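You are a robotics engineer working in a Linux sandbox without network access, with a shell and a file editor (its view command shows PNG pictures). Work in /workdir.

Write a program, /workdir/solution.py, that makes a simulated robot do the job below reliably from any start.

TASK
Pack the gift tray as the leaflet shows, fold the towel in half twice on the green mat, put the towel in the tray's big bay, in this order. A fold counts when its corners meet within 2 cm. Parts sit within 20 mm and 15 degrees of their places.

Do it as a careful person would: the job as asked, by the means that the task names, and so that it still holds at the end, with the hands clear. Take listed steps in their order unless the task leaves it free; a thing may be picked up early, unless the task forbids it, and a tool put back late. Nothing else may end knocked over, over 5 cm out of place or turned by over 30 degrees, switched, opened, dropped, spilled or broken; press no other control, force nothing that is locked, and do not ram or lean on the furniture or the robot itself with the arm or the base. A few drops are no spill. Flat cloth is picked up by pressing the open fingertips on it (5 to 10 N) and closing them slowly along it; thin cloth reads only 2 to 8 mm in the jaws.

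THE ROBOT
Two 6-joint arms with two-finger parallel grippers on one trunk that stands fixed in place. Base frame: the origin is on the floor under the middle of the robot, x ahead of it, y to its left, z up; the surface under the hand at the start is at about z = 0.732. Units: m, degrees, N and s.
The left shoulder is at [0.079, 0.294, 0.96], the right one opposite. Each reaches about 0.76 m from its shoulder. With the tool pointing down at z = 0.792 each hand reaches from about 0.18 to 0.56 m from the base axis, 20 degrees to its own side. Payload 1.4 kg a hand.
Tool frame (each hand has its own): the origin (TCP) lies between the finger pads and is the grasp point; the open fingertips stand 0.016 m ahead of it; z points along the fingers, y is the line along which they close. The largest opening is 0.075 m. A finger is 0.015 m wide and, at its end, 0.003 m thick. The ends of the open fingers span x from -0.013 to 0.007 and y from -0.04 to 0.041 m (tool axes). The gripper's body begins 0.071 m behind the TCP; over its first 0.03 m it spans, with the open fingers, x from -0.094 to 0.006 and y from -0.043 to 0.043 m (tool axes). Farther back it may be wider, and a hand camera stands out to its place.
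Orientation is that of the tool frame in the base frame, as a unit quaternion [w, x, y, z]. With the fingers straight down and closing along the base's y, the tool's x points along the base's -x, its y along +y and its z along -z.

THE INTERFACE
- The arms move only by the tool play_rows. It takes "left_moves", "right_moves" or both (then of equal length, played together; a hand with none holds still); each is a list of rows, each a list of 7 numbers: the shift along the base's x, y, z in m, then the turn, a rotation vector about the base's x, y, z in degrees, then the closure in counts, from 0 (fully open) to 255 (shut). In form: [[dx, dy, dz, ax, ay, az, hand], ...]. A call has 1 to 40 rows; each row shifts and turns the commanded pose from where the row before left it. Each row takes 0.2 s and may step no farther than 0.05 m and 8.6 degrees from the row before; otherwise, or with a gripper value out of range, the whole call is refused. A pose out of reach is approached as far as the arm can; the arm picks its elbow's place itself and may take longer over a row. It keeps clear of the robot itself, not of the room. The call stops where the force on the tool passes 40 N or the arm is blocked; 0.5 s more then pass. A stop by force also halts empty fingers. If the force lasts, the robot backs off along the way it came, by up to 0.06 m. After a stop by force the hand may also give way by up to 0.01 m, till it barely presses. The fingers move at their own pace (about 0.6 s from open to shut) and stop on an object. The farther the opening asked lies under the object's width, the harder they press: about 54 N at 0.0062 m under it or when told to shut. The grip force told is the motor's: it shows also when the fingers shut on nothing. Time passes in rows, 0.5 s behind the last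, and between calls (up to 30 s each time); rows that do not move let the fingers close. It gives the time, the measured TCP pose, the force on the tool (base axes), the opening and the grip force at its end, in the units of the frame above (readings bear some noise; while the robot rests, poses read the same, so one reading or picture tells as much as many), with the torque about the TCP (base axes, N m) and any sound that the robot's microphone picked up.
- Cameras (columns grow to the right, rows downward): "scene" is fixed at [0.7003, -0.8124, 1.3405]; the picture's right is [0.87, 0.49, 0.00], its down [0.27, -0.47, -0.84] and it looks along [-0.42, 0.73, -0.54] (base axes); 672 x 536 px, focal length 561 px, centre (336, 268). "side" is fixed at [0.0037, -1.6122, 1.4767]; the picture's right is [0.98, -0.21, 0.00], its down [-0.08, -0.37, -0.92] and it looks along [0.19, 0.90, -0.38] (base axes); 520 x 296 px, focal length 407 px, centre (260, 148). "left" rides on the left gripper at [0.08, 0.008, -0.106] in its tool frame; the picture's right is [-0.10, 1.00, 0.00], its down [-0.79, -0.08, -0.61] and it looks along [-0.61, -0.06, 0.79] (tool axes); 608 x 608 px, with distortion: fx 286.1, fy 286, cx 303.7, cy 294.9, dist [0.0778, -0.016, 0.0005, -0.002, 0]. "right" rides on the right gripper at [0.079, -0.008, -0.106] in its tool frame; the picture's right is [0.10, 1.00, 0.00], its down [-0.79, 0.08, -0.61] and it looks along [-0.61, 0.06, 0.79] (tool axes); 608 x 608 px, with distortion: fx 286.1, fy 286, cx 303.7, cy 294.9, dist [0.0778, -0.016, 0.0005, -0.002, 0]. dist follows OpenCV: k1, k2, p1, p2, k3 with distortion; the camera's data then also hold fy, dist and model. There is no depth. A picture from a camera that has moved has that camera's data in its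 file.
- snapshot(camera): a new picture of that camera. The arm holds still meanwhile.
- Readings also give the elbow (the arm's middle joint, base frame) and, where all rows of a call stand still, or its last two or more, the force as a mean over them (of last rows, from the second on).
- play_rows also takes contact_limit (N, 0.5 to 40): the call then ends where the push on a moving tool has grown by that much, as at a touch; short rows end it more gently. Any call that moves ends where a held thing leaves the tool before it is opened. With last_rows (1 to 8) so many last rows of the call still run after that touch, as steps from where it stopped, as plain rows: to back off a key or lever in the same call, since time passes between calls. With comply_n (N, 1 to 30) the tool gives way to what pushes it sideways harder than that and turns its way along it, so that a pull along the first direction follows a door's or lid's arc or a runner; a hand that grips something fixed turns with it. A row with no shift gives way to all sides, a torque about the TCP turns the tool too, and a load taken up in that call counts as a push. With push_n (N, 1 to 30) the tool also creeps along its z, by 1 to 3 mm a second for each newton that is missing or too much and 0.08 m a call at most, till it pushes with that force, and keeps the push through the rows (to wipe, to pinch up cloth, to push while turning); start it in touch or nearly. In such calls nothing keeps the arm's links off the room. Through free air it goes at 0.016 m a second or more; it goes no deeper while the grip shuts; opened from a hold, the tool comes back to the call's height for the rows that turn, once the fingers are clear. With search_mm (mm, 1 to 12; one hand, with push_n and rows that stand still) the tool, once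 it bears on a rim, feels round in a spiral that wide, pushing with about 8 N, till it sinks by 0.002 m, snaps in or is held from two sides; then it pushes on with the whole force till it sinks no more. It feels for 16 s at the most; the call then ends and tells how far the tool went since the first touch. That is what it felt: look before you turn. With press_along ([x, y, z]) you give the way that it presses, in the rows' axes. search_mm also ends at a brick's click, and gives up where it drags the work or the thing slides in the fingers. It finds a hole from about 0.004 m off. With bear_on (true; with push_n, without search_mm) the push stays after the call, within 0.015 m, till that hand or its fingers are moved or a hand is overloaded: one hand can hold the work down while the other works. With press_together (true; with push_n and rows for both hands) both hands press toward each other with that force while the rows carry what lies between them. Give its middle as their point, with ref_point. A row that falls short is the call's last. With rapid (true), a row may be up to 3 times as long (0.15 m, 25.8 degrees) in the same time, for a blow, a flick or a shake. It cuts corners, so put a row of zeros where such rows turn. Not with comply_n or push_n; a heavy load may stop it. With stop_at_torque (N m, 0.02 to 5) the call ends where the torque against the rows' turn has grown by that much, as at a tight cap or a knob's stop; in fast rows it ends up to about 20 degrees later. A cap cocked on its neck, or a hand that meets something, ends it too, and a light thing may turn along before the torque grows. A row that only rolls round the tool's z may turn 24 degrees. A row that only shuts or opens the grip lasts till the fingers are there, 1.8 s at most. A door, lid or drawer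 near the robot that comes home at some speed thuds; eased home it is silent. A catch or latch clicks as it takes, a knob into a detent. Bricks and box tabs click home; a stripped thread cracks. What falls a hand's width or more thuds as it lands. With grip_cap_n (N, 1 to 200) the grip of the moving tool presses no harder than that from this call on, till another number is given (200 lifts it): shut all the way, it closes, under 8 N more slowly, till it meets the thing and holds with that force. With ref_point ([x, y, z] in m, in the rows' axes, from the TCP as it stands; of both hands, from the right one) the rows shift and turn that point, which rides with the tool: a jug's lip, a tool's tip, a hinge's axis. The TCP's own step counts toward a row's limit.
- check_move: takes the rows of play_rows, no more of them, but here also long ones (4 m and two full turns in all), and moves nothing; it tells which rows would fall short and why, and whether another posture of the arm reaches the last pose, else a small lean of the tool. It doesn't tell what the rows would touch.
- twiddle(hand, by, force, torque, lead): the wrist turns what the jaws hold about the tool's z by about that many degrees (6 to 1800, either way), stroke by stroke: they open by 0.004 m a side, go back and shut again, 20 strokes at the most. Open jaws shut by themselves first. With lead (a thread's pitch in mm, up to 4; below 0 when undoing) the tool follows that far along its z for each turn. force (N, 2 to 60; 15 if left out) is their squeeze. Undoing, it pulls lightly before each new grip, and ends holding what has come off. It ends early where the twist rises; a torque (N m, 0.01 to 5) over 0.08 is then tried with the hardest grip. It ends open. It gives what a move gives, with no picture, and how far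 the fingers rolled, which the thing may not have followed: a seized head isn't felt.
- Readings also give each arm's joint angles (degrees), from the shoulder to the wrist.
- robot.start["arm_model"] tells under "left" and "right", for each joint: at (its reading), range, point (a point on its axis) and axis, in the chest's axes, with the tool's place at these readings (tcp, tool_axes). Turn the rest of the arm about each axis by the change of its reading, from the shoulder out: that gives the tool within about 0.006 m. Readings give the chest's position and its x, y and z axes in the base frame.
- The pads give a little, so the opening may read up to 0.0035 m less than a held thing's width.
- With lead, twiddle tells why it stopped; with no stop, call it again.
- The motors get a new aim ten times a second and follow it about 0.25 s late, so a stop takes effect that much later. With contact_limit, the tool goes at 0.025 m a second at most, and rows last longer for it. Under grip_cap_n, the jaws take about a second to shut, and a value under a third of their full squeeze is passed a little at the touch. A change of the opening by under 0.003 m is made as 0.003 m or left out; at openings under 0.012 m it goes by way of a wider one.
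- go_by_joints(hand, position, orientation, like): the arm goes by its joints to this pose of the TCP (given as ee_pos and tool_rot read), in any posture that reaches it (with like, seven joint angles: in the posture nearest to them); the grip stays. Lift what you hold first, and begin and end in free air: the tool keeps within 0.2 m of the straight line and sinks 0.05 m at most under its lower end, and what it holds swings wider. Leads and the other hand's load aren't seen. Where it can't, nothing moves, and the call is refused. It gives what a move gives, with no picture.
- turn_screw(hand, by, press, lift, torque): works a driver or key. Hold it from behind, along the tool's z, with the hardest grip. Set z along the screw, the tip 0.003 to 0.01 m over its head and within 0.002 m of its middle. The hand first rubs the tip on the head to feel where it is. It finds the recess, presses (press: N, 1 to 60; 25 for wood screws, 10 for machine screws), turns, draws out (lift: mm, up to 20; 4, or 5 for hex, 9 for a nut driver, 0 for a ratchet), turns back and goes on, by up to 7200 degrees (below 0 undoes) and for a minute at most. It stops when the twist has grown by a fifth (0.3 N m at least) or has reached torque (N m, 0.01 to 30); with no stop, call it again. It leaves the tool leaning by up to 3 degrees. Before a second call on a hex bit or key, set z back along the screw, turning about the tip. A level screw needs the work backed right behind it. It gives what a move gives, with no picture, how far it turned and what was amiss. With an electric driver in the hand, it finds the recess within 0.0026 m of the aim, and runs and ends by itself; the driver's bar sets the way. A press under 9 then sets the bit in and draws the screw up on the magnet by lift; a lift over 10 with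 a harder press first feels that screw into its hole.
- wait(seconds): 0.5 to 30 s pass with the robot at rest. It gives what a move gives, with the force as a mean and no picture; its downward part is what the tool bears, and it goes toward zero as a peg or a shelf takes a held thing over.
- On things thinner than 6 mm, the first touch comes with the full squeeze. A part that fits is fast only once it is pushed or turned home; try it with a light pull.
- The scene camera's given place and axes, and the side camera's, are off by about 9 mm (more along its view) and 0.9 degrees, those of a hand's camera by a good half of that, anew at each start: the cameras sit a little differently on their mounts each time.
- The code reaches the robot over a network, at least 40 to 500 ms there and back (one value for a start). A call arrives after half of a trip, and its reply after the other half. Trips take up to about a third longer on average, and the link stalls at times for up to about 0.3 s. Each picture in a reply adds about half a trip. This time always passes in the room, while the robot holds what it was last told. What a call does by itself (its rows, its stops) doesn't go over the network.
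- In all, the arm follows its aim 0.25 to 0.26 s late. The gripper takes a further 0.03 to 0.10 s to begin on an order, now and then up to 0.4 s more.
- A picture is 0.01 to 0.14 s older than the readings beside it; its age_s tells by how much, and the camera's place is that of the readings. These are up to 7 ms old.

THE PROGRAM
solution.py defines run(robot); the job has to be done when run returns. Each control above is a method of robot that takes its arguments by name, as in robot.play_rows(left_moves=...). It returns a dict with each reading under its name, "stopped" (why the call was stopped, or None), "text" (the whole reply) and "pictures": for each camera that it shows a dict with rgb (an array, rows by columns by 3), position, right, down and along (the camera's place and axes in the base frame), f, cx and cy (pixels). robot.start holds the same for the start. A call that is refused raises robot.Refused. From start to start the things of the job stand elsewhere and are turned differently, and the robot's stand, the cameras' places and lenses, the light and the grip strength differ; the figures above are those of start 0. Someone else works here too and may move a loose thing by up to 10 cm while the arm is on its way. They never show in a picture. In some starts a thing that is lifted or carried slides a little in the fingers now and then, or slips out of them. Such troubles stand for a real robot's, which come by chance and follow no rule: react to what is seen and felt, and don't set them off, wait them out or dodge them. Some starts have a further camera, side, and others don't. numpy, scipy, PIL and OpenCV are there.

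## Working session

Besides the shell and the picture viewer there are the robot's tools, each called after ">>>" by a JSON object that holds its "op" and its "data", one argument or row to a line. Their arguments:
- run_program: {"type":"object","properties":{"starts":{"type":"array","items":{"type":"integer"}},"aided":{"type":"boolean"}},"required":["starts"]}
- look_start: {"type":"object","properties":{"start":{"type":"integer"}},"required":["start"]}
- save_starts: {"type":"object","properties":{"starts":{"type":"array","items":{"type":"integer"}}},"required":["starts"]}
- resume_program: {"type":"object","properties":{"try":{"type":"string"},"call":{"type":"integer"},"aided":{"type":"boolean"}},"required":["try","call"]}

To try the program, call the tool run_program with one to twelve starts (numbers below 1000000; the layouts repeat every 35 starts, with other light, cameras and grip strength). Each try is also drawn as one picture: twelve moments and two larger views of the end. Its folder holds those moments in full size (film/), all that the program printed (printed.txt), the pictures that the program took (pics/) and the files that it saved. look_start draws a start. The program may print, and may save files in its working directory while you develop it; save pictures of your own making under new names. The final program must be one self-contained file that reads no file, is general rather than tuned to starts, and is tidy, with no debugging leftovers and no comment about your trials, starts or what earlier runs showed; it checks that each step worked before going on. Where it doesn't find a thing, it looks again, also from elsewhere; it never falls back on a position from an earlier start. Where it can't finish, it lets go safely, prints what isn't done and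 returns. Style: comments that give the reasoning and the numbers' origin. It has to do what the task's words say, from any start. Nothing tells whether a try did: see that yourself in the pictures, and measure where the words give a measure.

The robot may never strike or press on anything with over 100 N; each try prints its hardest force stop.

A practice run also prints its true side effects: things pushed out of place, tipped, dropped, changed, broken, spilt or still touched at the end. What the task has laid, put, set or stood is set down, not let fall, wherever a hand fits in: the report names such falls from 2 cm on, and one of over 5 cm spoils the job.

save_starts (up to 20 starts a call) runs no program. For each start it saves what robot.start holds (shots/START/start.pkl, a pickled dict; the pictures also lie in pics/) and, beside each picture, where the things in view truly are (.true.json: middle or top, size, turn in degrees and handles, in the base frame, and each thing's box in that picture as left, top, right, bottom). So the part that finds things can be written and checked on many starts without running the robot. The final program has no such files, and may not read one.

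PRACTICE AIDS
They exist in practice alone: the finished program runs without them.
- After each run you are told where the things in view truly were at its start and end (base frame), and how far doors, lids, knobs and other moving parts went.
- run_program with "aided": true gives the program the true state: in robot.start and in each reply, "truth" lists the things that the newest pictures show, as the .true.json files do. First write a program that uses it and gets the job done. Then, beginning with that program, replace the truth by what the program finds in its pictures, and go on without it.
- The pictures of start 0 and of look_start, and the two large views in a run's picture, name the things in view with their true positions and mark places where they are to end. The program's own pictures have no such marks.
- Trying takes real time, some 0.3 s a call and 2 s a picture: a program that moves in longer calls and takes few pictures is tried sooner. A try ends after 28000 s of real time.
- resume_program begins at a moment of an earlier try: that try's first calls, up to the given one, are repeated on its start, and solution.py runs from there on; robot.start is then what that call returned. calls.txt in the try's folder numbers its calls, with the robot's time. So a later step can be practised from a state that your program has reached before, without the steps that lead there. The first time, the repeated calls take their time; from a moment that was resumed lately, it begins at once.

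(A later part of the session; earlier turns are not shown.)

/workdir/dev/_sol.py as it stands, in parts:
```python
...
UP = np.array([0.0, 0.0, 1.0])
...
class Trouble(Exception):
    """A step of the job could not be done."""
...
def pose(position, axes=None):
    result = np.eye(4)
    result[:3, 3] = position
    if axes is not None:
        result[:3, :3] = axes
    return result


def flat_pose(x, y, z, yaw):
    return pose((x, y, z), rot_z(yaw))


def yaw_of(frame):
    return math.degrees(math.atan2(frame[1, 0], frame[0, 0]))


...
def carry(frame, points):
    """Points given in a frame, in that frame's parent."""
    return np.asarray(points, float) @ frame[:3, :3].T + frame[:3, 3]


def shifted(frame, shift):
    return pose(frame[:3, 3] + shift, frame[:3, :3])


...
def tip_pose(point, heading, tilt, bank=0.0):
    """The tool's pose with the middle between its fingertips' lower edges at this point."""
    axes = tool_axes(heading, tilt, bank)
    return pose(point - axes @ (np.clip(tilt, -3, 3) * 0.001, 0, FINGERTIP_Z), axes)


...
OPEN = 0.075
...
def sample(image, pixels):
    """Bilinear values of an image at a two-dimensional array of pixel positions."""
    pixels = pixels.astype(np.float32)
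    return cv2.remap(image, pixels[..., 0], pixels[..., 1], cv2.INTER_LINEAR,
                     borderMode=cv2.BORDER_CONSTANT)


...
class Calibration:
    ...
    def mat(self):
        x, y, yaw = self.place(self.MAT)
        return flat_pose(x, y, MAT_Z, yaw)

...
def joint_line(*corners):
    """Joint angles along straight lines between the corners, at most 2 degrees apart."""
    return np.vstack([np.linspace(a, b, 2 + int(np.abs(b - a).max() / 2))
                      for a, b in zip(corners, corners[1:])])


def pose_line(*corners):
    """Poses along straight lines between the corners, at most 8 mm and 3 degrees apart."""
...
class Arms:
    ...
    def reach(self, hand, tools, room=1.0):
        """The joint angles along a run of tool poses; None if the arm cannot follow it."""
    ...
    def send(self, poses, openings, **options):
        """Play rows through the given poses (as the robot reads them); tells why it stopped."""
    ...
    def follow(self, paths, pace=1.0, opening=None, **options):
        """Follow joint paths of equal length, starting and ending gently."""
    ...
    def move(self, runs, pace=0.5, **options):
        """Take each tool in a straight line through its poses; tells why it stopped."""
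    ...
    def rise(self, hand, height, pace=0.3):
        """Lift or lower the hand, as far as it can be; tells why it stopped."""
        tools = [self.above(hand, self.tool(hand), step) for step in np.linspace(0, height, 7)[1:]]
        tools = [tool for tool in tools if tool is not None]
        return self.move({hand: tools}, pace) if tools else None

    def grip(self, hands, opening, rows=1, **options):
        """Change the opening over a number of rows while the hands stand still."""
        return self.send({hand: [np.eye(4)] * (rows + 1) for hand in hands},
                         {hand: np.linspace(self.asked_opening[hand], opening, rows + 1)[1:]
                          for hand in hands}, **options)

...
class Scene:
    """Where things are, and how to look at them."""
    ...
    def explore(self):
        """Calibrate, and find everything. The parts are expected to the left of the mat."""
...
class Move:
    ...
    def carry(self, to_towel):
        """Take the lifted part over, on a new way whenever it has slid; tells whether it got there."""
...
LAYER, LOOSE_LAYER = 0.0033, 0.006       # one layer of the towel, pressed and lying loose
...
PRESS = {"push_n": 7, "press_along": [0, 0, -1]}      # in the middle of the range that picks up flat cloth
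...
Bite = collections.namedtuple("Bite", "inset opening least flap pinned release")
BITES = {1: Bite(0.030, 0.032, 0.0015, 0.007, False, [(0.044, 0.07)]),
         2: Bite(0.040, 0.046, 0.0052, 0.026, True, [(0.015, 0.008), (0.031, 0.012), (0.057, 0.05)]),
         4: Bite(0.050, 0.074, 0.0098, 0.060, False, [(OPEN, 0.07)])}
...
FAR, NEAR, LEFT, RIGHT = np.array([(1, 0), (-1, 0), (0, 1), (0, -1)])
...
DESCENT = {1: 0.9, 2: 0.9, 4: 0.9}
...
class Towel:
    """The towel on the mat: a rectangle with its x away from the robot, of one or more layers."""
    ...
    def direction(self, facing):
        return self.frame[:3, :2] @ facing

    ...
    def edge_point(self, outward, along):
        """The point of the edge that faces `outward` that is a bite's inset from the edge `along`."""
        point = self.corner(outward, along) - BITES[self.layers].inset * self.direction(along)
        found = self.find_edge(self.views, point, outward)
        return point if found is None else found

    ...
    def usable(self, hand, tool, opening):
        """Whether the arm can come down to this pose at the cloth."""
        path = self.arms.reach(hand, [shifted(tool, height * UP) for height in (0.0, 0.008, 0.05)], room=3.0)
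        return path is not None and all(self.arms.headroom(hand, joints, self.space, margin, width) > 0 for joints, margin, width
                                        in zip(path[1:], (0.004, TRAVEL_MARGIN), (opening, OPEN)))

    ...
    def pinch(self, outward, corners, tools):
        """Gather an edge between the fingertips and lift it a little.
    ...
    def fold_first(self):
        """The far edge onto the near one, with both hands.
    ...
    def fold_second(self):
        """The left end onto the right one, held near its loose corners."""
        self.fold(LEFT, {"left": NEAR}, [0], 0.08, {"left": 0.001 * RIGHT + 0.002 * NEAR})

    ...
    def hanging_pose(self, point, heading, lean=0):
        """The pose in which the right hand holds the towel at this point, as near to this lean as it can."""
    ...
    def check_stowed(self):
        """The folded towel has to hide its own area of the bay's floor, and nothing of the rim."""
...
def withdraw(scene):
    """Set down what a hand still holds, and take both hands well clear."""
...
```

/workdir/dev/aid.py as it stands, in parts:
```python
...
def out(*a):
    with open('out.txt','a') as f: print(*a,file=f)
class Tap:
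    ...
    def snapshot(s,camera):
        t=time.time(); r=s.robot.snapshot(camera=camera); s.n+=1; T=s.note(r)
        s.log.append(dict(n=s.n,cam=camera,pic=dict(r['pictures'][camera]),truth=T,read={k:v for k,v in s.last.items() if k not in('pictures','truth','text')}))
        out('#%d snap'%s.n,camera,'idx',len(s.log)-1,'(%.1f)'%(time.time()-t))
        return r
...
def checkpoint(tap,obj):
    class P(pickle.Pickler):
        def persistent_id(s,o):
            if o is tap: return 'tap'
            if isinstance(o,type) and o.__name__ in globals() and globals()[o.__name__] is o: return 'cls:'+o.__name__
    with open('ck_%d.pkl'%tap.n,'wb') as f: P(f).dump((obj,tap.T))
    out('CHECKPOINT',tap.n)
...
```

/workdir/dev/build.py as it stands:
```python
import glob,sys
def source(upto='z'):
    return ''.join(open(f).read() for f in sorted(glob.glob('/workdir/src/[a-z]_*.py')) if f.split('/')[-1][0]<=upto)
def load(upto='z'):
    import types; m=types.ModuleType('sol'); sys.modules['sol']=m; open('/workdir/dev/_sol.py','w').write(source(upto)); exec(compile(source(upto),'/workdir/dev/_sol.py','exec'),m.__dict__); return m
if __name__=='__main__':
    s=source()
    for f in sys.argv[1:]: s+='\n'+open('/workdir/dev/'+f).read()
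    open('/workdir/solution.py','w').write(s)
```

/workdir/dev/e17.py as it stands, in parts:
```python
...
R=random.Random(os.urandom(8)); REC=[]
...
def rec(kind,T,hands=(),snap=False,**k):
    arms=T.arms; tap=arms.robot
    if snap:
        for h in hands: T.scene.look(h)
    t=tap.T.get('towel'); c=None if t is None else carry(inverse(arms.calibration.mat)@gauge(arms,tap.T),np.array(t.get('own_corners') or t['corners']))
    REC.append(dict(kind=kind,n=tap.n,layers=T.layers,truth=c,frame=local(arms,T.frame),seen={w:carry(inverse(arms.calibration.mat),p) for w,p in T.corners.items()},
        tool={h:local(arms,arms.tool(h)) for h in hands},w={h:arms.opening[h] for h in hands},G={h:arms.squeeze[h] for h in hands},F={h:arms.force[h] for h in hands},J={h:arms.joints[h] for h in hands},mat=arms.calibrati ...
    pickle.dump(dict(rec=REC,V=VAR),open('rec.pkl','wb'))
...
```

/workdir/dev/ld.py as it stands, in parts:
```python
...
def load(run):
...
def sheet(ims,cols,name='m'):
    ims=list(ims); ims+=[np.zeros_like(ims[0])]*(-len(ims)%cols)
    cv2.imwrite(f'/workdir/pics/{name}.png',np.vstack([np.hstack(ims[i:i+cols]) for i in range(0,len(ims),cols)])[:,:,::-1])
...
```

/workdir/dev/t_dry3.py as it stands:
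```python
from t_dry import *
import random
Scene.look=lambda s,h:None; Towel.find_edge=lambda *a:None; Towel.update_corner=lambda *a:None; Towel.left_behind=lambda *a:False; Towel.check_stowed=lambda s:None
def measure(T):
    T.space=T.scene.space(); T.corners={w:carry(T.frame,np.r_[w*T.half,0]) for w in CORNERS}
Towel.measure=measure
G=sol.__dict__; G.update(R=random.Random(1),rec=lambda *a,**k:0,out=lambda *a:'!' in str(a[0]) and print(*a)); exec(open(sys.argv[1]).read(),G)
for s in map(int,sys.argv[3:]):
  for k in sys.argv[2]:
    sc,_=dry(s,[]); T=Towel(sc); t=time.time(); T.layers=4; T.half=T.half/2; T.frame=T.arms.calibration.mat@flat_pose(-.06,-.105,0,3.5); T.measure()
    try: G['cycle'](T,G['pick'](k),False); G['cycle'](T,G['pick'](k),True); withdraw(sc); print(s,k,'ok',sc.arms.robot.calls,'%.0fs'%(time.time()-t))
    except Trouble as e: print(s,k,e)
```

View /workdir/pics/m.png

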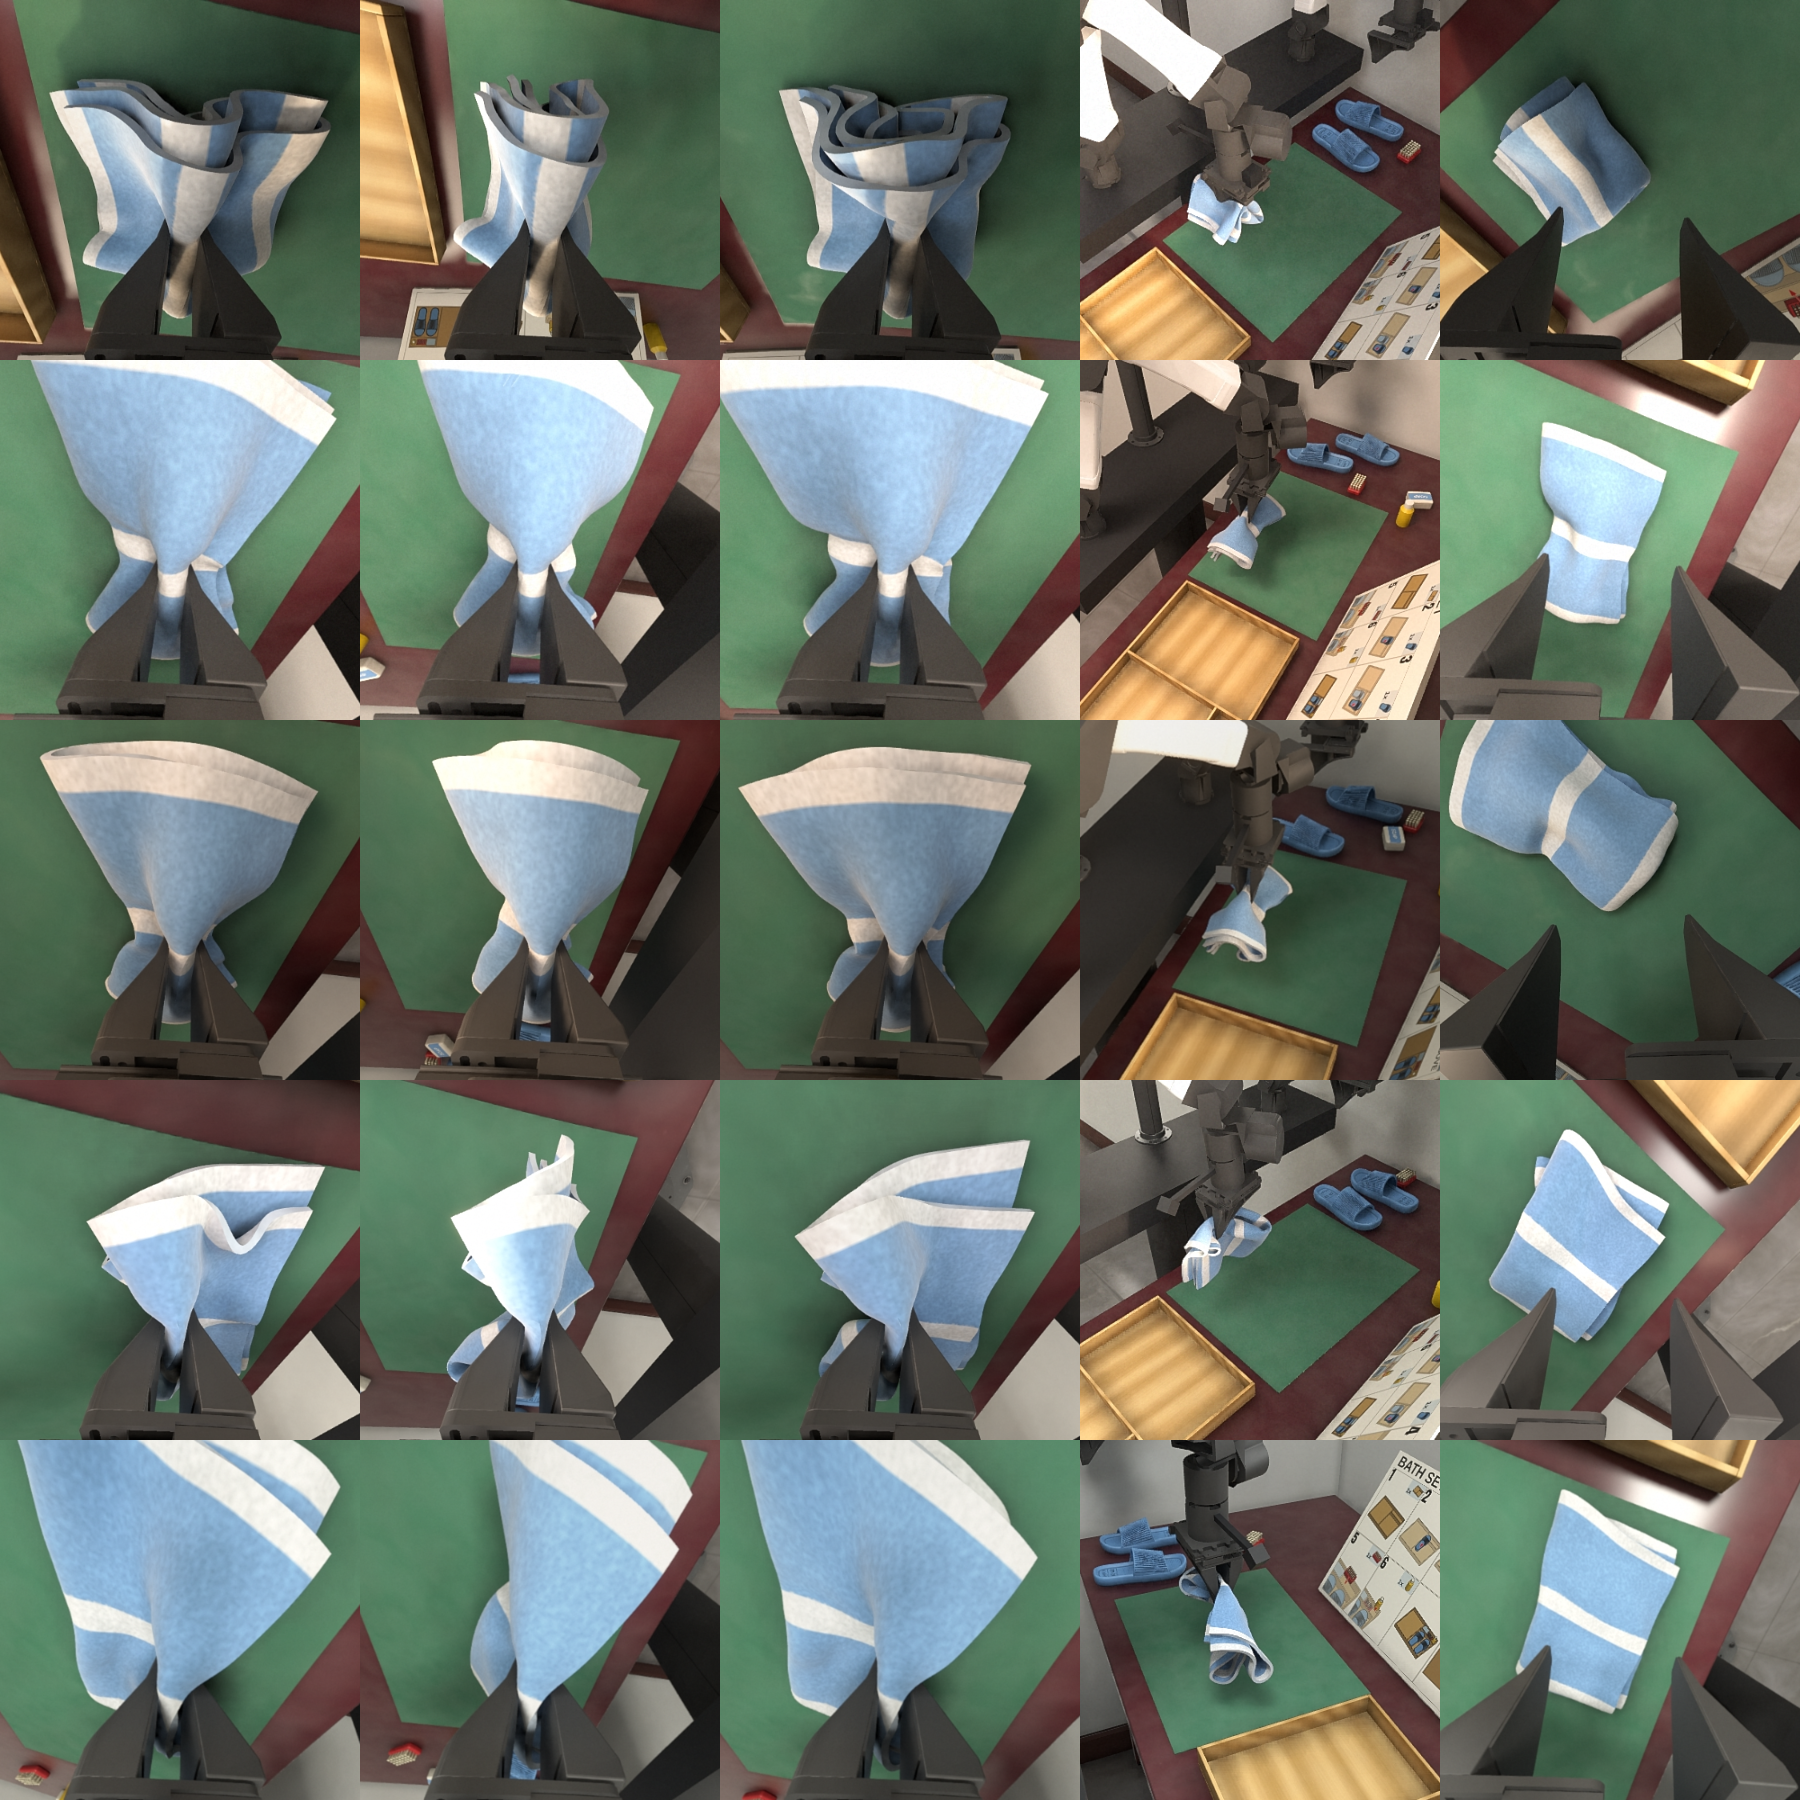

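```bash
cd /workdir/dev; sed -n 47,90p ../runs/038_start116/out.txt | cut -c1-330; python3 rc.py 1 038; cat > t_p.py <<'EOF'
from rc import *
d=pickle.load(open('/workdir/runs/%s/log.pkl'%sys.argv[1],'rb')); byn={e['n']:e for e in d['log']}
sheet([cv2.resize(byn[int(n)]['pic']['rgb'],(600,600)) for n in sys.argv[2:]],3)
EOF
```

```text
MEASURED 1 [ 1. -0.] 2.0 [[-126.7, -200.4], [-143.5, 182.0], [138.1, -185.3], [122.2, 196.4]]
TOWEL m1 [[-125, -202, 3], [137, -186, 4], [119, 196, 3], [-143, 180, 3]] c1-c0 [262, 16] c2-c3 [262, 16] c2-c0 [244, 398] c3-c0 [-18, 382]
pinch_pose right [129.7, -152.6, 3.1] z [-0.11  0.13 -0.98] y [-0.99 -0.05  0.1 ] 0
landing_pose right [-120.8, -167.3, 10.9] z [-0.18  0.2  -0.96] y [-0.98 -0.08  0.17] 
pinch_pose left [116.1, 163.2, 3.1] z [-0.1  -0.14 -0.98] y [ 0.99  0.03 -0.1 ] 0
landing_pose left [-136.5, 149.9, 11.7] z [-0.73 -0.08 -0.68] y [ 0.59 -0.57 -0.57] 
#40 t79.2 (151+3.2) 3  l [0.2901, 0.3099, 0.9707] [ -2  -4 110  69  90  -2] F [1.6, -0.6, 0.2] w 0.0751 0.0  
#41 t84.1 (154+4.7) 21  r [0.4756, -0.1154, 0.8039] [ 25  54  65  62  80 -66] F [2.6, 0.6, 1.0] w 0.0751 0.0  
#42 snap right idx 17 (2.0)
#43 t88.4 (161+3.9) 16  l [0.4591, 0.1968, 0.8074] [ 16  42  86  52  81 -74] F [-3.5, 1.7, 0.4] w 0.0751 0.0  
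#44 snap left idx 18 (1.8)
#45 t90.1 (167+1.5) 2  l [0.4604, 0.1959, 0.8067] [ 16  42  86  52  80 -74] F [-1.5, 0.6, 0.3] w 0.0321 0.0 r [0.4752, -0.1157, 0.8037] [ 26  54  65  62  80 -66] F [-2.1, -0.9, -0.6] w 0.0321 0.0  
#46 t92.0 (168+2.6) 6  l [0.467, 0.1945, 0.7632] [ 16  48  86  46  80 -74] F [0.6, 0.2, 1.1] w 0.0321 0.2 r [0.4741, -0.1171, 0.7627] [ 25  57  69  55  80 -67] F [-1.3, -0.2, 1.2] w 0.0321 0.0  
#47 t93.3 (171+1.4) 3  l [0.4649, 0.1939, 0.7616] [ 17  48  87  46  81 -74] F [1.0, 0.6, 1.2] w 0.0321 0.0 r [0.4741, -0.1165, 0.7591] [ 25  58  69  55  80 -67] F [1.5, 0.0, -0.1] w 0.0321 0.0  
#48 t94.7 (172+3.5) 3  l [0.4635, 0.1952, 0.7551] [ 16  49  87  45  80 -74] F [-1.7, 0.7, 0.6] w 0.0321 0.1 r [0.4752, -0.1158, 0.7578] [ 25  58  69  54  80 -67] F [-0.5, -0.1, 0.8] w 0.0321 0.0  
#49 t96.4 (176+7.0) 5 {'push_n': 7, 'press_along': [0, 0, -1]} l [0.4637, 0.1956, 0.7503] [ 16  50  87  45  80 -74] F [3.1, -0.4, 5.3] w 0.0319 0.0 r [0.4749, -0.1161, 0.7511] [ 25  59  69  54  80 -67] F [-1.4, 0.3, 3.5] w 0.0319 0.1  
#50 t108.9 (183+67.0) 8  l [0.4635, 0.195, 0.7514] [ 17  50  86  45  81 -74] F [1.5, -0.3, 6.3] w 0.0067 7.3 r [0.4751, -0.1152, 0.7552] [ 25  58  68  54  80 -67] F [-2.2, -0.5, 6.1] w 0.003 50.0  
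#51 t110.4 (250+11.6) 4  l [0.4609, 0.1956, 0.7564] [ 16  49  86  46  80 -74] F [1.4, -1.2, -0.2] w 0.003 50.5 r [0.4737, -0.1159, 0.7586] [ 25  58  68  56  80 -67] F [3.1, 1.8, 0.6] w 0.0027 50.1  
#52 t112.0 (262+14.9) 4  l [0.4591, 0.1965, 0.7721] [ 16  47  86  48  80 -74] F [-0.8, -0.1, -1.0] w 0.003 50.0 r [0.4745, -0.1163, 0.7688] [ 25  57  67  57  80 -68] F [-0.1, 0.1, -1.5] w 0.0027 49.8  
PINCH 1 [0.0027, 0.003] {'right': np.float64(32.6), 'left': np.float64(31.4)} corners [[137.8, -185.3], [121.8, 196.4]]
#53 snap right idx 19 (4.0)
#54 snap left idx 20 (5.0)
#55 t116.5 (286+29.4) 16  l [0.296, 0.1823, 0.8146] [ 22  33 106  68  69 -97] F [1.8, -1.7, -0.5] w 0.003 49.9 r [0.3014, -0.1284, 0.8207] [ 34  21 118  42  75 -59] F [3.2, 1.1, -0.5] w 0.0027 50.2  
#56 snap right idx 21 (3.5)
#57 snap left idx 22 (3.3)
#58 t120.1 (322+16.3) 11  l [0.2193, 0.1708, 0.7565] [  29   42  116   61   64 -106] F [0.5, 0.6, 1.1] w 0.003 50.1 r [0.2248, -0.1353, 0.7661] [ 41  18 139  21  73 -51] F [-0.6, 0.3, 1.1] w 0.0027 49.4  
#59 t121.4 (338+6.9) 3  l [0.2185, 0.1717, 0.7524] [  29   43  116   61   64 -106] F [0.6, -1.2, 0.0] w 0.003 50.1 r [0.224, -0.1373, 0.7618] [ 41  19 139  21  73 -52] F [0.1, 0.3, 2.3] w 0.0027 49.5  
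#60 t122.7 (345+4.9) 3  l [0.2187, 0.172, 0.7522] [  29   43  116   61   64 -106] F [-0.7, -1.7, -0.3] w 0.003 50.4 r [0.2239, -0.1378, 0.761] [ 41  19 139  21  73 -52] F [0.5, 1.7, 2.0] w 0.0027 49.5  
#61 snap right idx 23 (2.8)
#62 snap left idx 24 (2.5)
#63 t129.8 (356+23.3) 4  l [0.2092, 0.1816, 0.7593] [  29   43  116   64   65 -106] F [-1.5, 0.0, 3.5] w 0.0437 0.0 r [0.2159, -0.1454, 0.7606] [ 41  19 139  23  74 -52] F [0.7, 1.2, 1.5] w 0.0435 0.1  
#64 t132.1 (379+7.6) 8  r [0.2139, -0.15, 0.8268] [ 41   7 134  42  74 -52] F [-0.8, -0.8, -1.3] w 0.0435 0.1  
#65 t134.4 (386+4.5) 8  l [0.2141, 0.1797, 0.821] [  29   32  115   74   66 -106] F [0.2, -1.2, -1.6] w 0.044 0.0  
#66 t139.4 (391+4.7) 19  r [0.2824, -0.4182, 0.9698] [-28   1 105  69  90  -3] F [-1.1, 1.3, -1.1] w 0.0745 0.0  
#67 t142.5 (396+4.6) 12  l [0.2557, 0.0896, 0.8868] [ 58  22 103  64  99 -43] F [0.8, 1.5, -0.6] w 0.0751 0.1  
#68 snap left idx 25 (1.7)
#69 t147.1 (402+4.1) 17  l [0.2931, 0.307, 0.9727] [ -1  -4 109  69  91  -1] F [3.8, -0.2, 0.9] w 0.0751 0.0  
#70 t150.1 (407+3.6) 11  r [0.3296, -0.0948, 0.8911] [27 32 88 70 79 46] F [-5.3, -3.1, -1.4] w 0.0745 0.0  
#71 snap right idx 26 (1.8)
MEASURED 2 [-79.  -5.] 6.1 [[-123.1, -209.0], [-174.5, 156.8], [7.0, -189.2], [-26.2, 195.4]]
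TOWEL m2 [[-112, -201, 3], [-121, -207, 14], [-174, 168, 7], [-124, 181, 3]] c1-c0 [-9, -6] c2-c3 [-50, -13] c2-c0 [-62, 369] c3-c0 [-12, 382]
TOWEL  [[-112, -201, 3], [-121, -207, 14], [-174, 168, 7], [-124, 181, 3]] c1-c0 [-9, -6] c2-c3 [-50, -13] c2-c0 [-62, 369] c3-c0 [-12, 382]
F1 [-9. -6.] [-50. -13.]
pinch_pose left [-136.9, 153.0, 4.5] z [-0.05 -0.15 -0.99] y [-0.12  0.98 -0.14] 0
038_108 r o 32 tries 1 stop 0 tilt 12 bite 24 pz 2 Fz 5 cx 0 w 2.7 G 51 inj 14 seen -1 slide 6 slide2 -1 slide3 7 land 1 z 12 flap 1 res -7 resy -6 cz 13
038_116 r o 32 tries 1 stop 0 tilt 8 bite 21 pz 1 Fz 4 cx 0 w 2.7 G 50 inj 11 seen -1 slide 6 slide2 -2 slide3 9 land 1 z 11 flap 1 res -9 resy -6 cz 14
038_124 r o 32 tries 1 stop 0 tilt 45 bite 17 pz 4 Fz 4 cx 3 w 2.2 G 60 inj 12 seen -1 slide 13 slide2 0 slide3 -0 land -1 z 11 flap 2 res -3 resy -1 cz 14
038_106 r o 32 tries 1 stop 0 tilt 8 bite 22 pz -0 Fz 4 cx -0 w 2.4 G 54 inj 12 seen -2 slide 6 slide2 -3 slide3 -0 land 2 z 11 flap 3 res -1 resy -7 cz 11
038_117 r o 32 tries 1 stop 0 tilt 32 bite 23 pz 3 Fz 5 cx 0 w 2.3 G 52 inj 14 seen -2 slide 7 slide2 0 slide3 0 land 0 z 10 flap 3 res -3 resy -7 cz 13
038_123 r o 32 tries 1 stop 0 tilt 32 bite 21 pz 3 Fz 6 cx -2 w 2.5 G 50 inj 13 seen -2 slide 7 slide2 -3 slide3 0 land 2 z 12 flap 4 res -2 resy -4 cz 10
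038_107 r o 32 tries 1 stop 1 tilt 28 bite 22 pz 3 Fz 5 cx -2 w 2.3 G 54 inj 14 seen -2 slide 7 slide2 -5 slide3 -0 land 5 z 11 flap 5 res 0 resy -5 cz 11
038_112 r o 32 tries 1 stop 0 tilt 32 bite 20 pz 3 Fz 5 cx -1 w 2.2 G 52 inj 13 seen -1 slide 8 slide2 -2 slide3 0 land 3 z 11 flap 5 res -2 resy -3 cz 12
038_110 r o 32 tries 1 stop 0 tilt 36 bite 20 pz 3 Fz 5 cx 4 w 2.3 G 50 inj 15 seen -1 slide 15 slide2 -1 slide3 -1 land 3 z 12 flap 5 res -1 resy -1 cz 12
038_105 r o 32 tries 1 stop 0 tilt 8 bite 22 pz 1 Fz 7 cx 0 w 2.2 G 54 inj 14 seen -2 slide 9 slide2 -5 slide3 6 land 7 z 10 flap 7 res -6 resy -7 cz 15
  N 10 o 32.0±0.1(-0.5) stop 0.1±0.3(0.2) tilt 24.1±13.0(0.1) bite 21.1±1.8(0.0) pz 2.0±1.2(0.1) Fz 4.8±1.0(0.7) cx 0.3±1.9(-0.1) w 2.4±0.2(-0.7) G 52.6±2.9(-0.1) inj 13.1±1.3(0.7) seen -1.6±0.3(-0.5) slide 8.4±3.0(0.3) slide2 -2.2±1.7(-0.5) slide3 2.1±3.5(-0.4) land 2.4±2.0(0.8) z 11.2±0.6(-0.2) flap 3.7±1.7(1.0) res -3.4±2.8(0.4) resy -4.7±2.2(0.1) cz 12.5±1.5(-0.1)
038_107 l o 32 tries 1 stop 1 tilt 8 bite 19 pz -1 Fz 4 cx 0 w 2.3 G 54 inj 10 seen 0 slide 8 slide2 1 slide3 -0 land 9 z 11 flap 9 res 0 resy -12 cz 9
038_123 l o 32 tries 1 stop 0 tilt 40 bite 21 pz 4 Fz 5 cx -1 w 2.2 G 50 inj 8 seen -1 slide 5 slide2 -1 slide3 1 land 12 z 14 flap 10 res 1 resy -6 cz 10
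038_124 l o 32 tries 1 stop 0 tilt 40 bite 16 pz 3 Fz 5 cx -0 w 2.0 G 60 inj 13 seen -1 slide 16 slide2 0 slide3 -0 land 12 z 11 flap 10 res 2 resy -6 cz 9
038_108 l o 32 tries 1 stop 0 tilt 8 bite 20 pz 0 Fz 7 cx 0 w 2.4 G 51 inj 8 seen -2 slide 8 slide2 0 slide3 1 land 6 z 10 flap 11 res -6 resy -11 cz 9
038_112 l o 32 tries 1 stop 0 tilt 24 bite 21 pz 1 Fz 5 cx -3 w 2.2 G 52 inj 10 seen -1 slide 5 slide2 -0 slide3 0 land 13 z 13 flap 11 res 2 resy -5 cz 11
038_117 l o 32 tries 1 stop 0 tilt 8 bite 20 pz 1 Fz 6 cx 2 w 2.3 G 52 inj 4 seen -5 slide 9 slide2 0 slide3 0 land 10 z 10 flap 11 res -1 resy -12 cz 10
038_110 l o 32 tries 1 stop 0 tilt 20 bite 21 pz 1 Fz 4 cx -2 w 2.5 G 50 inj 11 seen -0 slide 6 slide2 0 slide3 -0 land 12 z 12 flap 14 res -2 resy -8 cz 10
038_106 l o 32 tries 1 stop 0 tilt 12 bite 23 pz 1 Fz 5 cx -1 w 2.4 G 54 inj 14 seen -1 slide 10 slide2 0 slide3 1 land 12 z 11 flap 15 res -4 resy -13 cz 12
038_105 l o 32 tries 1 stop 0 tilt 8 bite 22 pz -0 Fz 3 cx -2 w 2.6 G 54 inj 22 seen -2 slide 17 slide2 0 slide3 2 land 13 z 12 flap 19 res -8 resy -9 cz 15
038_116 l o 32 tries 1 stop 0 tilt 8 bite 21 pz 0 Fz 5 cx -0 w 3.0 G 50 inj 3 seen -19 slide 18 slide2 0 slide3 1 land -10 z 12 flap 39 res -50 resy -13 cz 7
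  N 10 o 32.0±0.1(-0.4) stop 0.1±0.3(-0.2) tilt 17.6±12.5(-0.4) bite 20.4±1.8(0.3) pz 1.1±1.5(-0.3) Fz 4.8±1.0(0.0) cx -0.6±1.2(-0.0) w 2.4±0.3(0.9) G 52.9±2.8(-0.3) inj 10.3±5.1(-0.2) seen -3.3±5.4(-0.9) slide 10.2±4.7(0.7) slide2 0.0±0.4(-0.0) slide3 0.6±0.7(0.4) land 9.1±6.6(-0.9) z 11.6±1.1(0.2) flap 15.1±8.5(1.0) res -6.6±14.8(-1.0) resy -9.5±2.9(-0.4) cz 10.2±2.0(-0.2)
```

```bash
cd /workdir/dev; python3 t_p.py 038_start116 44 54 57 62 68 56
```

```text
(no output)
```

View /workdir/pics/m.png

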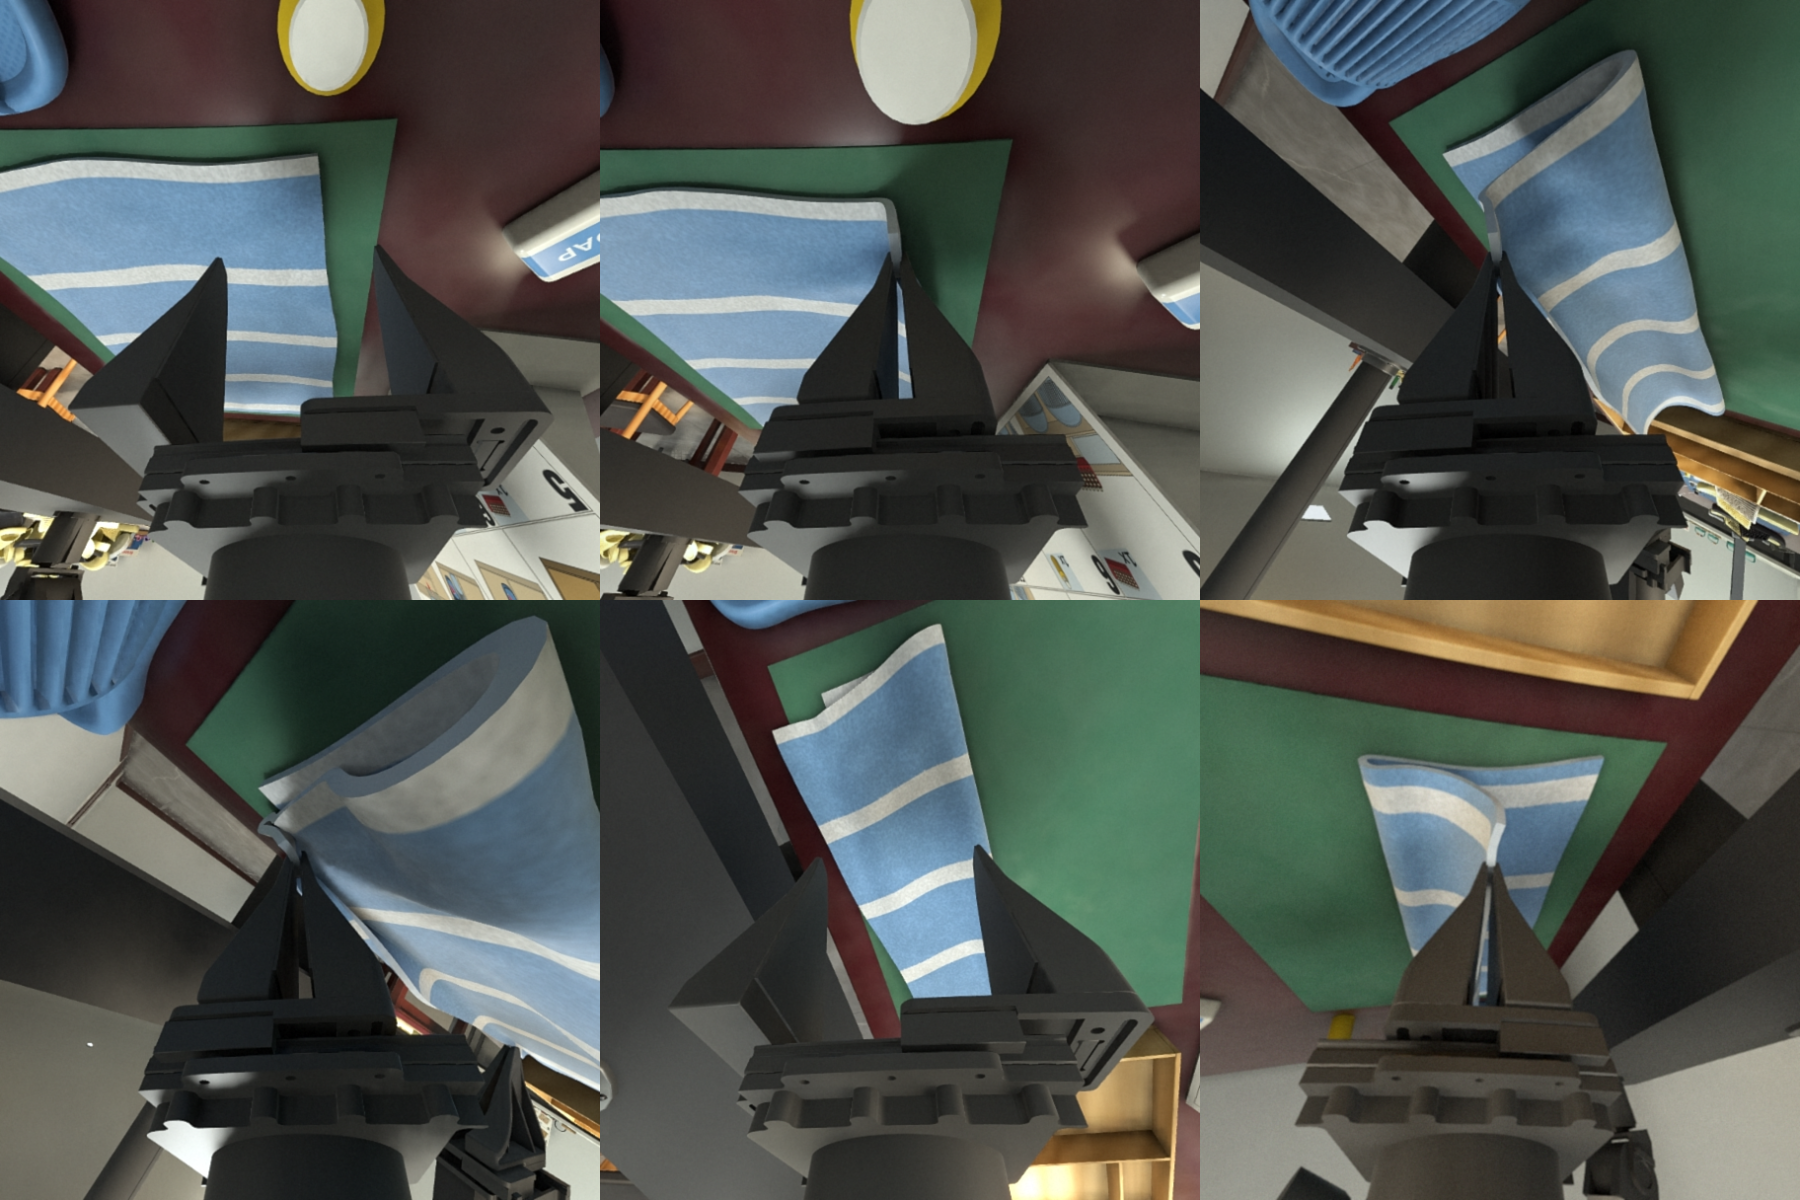

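```bash
cd /workdir/dev; cat > e20.py <<'EOF'
# top pinch near the corners, spread flat again
def top_pose(T,point,heading,opening):
    for tilt in sorted(range(-24,45,4),key=lambda t:abs(t-4)):
        tool=tip_pose(point,heading,tilt)
        if T.usable('right',tool,opening): return tool
    raise Trouble('no top pose')
def spread_out(T,tool,p,d):
    arms=T.arms
    for _ in range(2): arms.move({'right':[tool]},pace=.3)
    arms.grip(['right'],0,rows=5,push_n=p['N2'],press_along=[0,0,-1]); rec('down',T,['right'])
    steps=np.linspace(arms.opening['right'],p['opening'],16)[1:]; steps=np.r_[steps,steps[-1],steps[-1]]
    arms.send({'right':[pose(p['pinned']*c/2*d) for c in np.r_[0,steps-arms.opening['right']]]},{'right':steps})
    for _ in range(2): arms.rise('right',.03)
    rec('left',T,['right'])
def cycle(T,p,final):
    arms,tray=T.arms,T.arms.calibration.tray; k=p['kind']; o=p['opening']; PRESS['push_n']=p['N']
    BITES[4]=Bite(p['inset'],o,.0085,.055,False,[(OPEN,.07)])
    rec('cycle',T,p=p,final=final); out('CYCLE',p,final)
    outward,along={'A':(RIGHT,NEAR),'B':(FAR,RIGHT)}[k]; heading=0 if k=='A' else 90; z=(.001+4*LAYER)*UP
    Q=tray@flat_pose(0,.09,0,90 if k=='A' else -90) if final else arms.calibration.mat@flat_pose(-.045,-.085,0,0)
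    d=Q[:3,:2]@outward; h=yaw_of(Q)+heading
    if k=='A':
        G=T.edge_point(RIGHT,NEAR)-(p['margin']+o/2)*T.direction(RIGHT)
        E=carry(Q,np.r_[NEAR*(T.half[0]-p['inset'])+RIGHT*(.1-p['margin']-o/2-p['pinned']*(o-.014)/2),0]); L=.195-p['margin']-o
        way=[E-(L+.005)*d+.16*UP,E-(L+.005)*d+(L+.025)*UP,E+.008*d+.04*UP]; up=[G-a*T.direction(RIGHT)+b*UP for a,b in((.01,.06),(.06,.16))]
    else:
        G=T.frame[:3,3]; E=Q[:3,3]; way=[E-.012*d+.14*UP,E-.012*d+.06*UP,E+.025*UP]; up=[G+b*UP for b in(.06,.14)]
    tool=top_pose(T,G+z,yaw_of(T.frame)+heading,o); laid=top_pose(T,E+z,h,o)
    way=[T.hanging_pose(x,h,0) for x in way]; up=[T.hanging_pose(x,yaw_of(T.frame)+heading,0) for x in up]
    if T.pinch(outward,{'right':along},{'right':tool}) is None: T.measure(); rec('missed',T); return False
    arms.move({'right':up},pace=.4); rec('hanging',T,['right'],snap=True)
    if hasattr(arms.robot,'snapshot'): arms.robot.snapshot('scene')
    arms.follow({'right':joint_line(arms.joints['right'],arms.reach('right',way[:1])[0])},pace=.5)
    arms.move({'right':pose_line(*way,shifted(laid,.008*UP))[1:]},pace=.3)
    spread_out(T,laid,p,d)
    if final:
        try: T.check_stowed()
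        except Trouble as e: out('!CHECK',e)
        rec('stowed',T)
    else:
        T.frame=Q; T.measure()
    return True
def pick(k):
    return dict(kind=k,inset=R.choice((.035,.055)) if k=='A' else .095,opening=R.choice((.074,.060)),margin=.024,N=9,N2=5,pinned=R.choice((0,1))*(k=='A'))
def experiment(tap,arms):
    DESCENT[2]=1.1; sc=Scene(arms); sc.explore(); T=Towel(sc); checkpoint(tap,T)
    T.fold_first(); T.fold_second()
    for k in R.sample('AAB',3):
        try: cycle(T,pick(k),False)
        except Trouble as e:
            out('!TROUBLE',e)
            if 'cannot' not in str(e) and 'no top' not in str(e): raise
    for k in range(3):
        if cycle(T,pick('A'),True): break
    withdraw(sc)
EOF
cd ..; python3 dev/build.py aid.py spy.py e12.py e17.py e20.py; cd dev; time python3 t_dry3.py e20.py AB 0 3 21 23 12 18
```

```text
0 A ok 45 0s
0 B ok 45 0s
3 A ok 45 0s
3 B ok 45 0s
21 A ok 45 0s
21 B ok 45 0s
23 A ok 45 0s
23 B ok 45 0s
12 A ok 45 0s
12 B ok 45 0s
18 A ok 45 1s
18 B ok 45 0s
real	0m6.404s
user	0m6.137s
sys	0m0.118s
```

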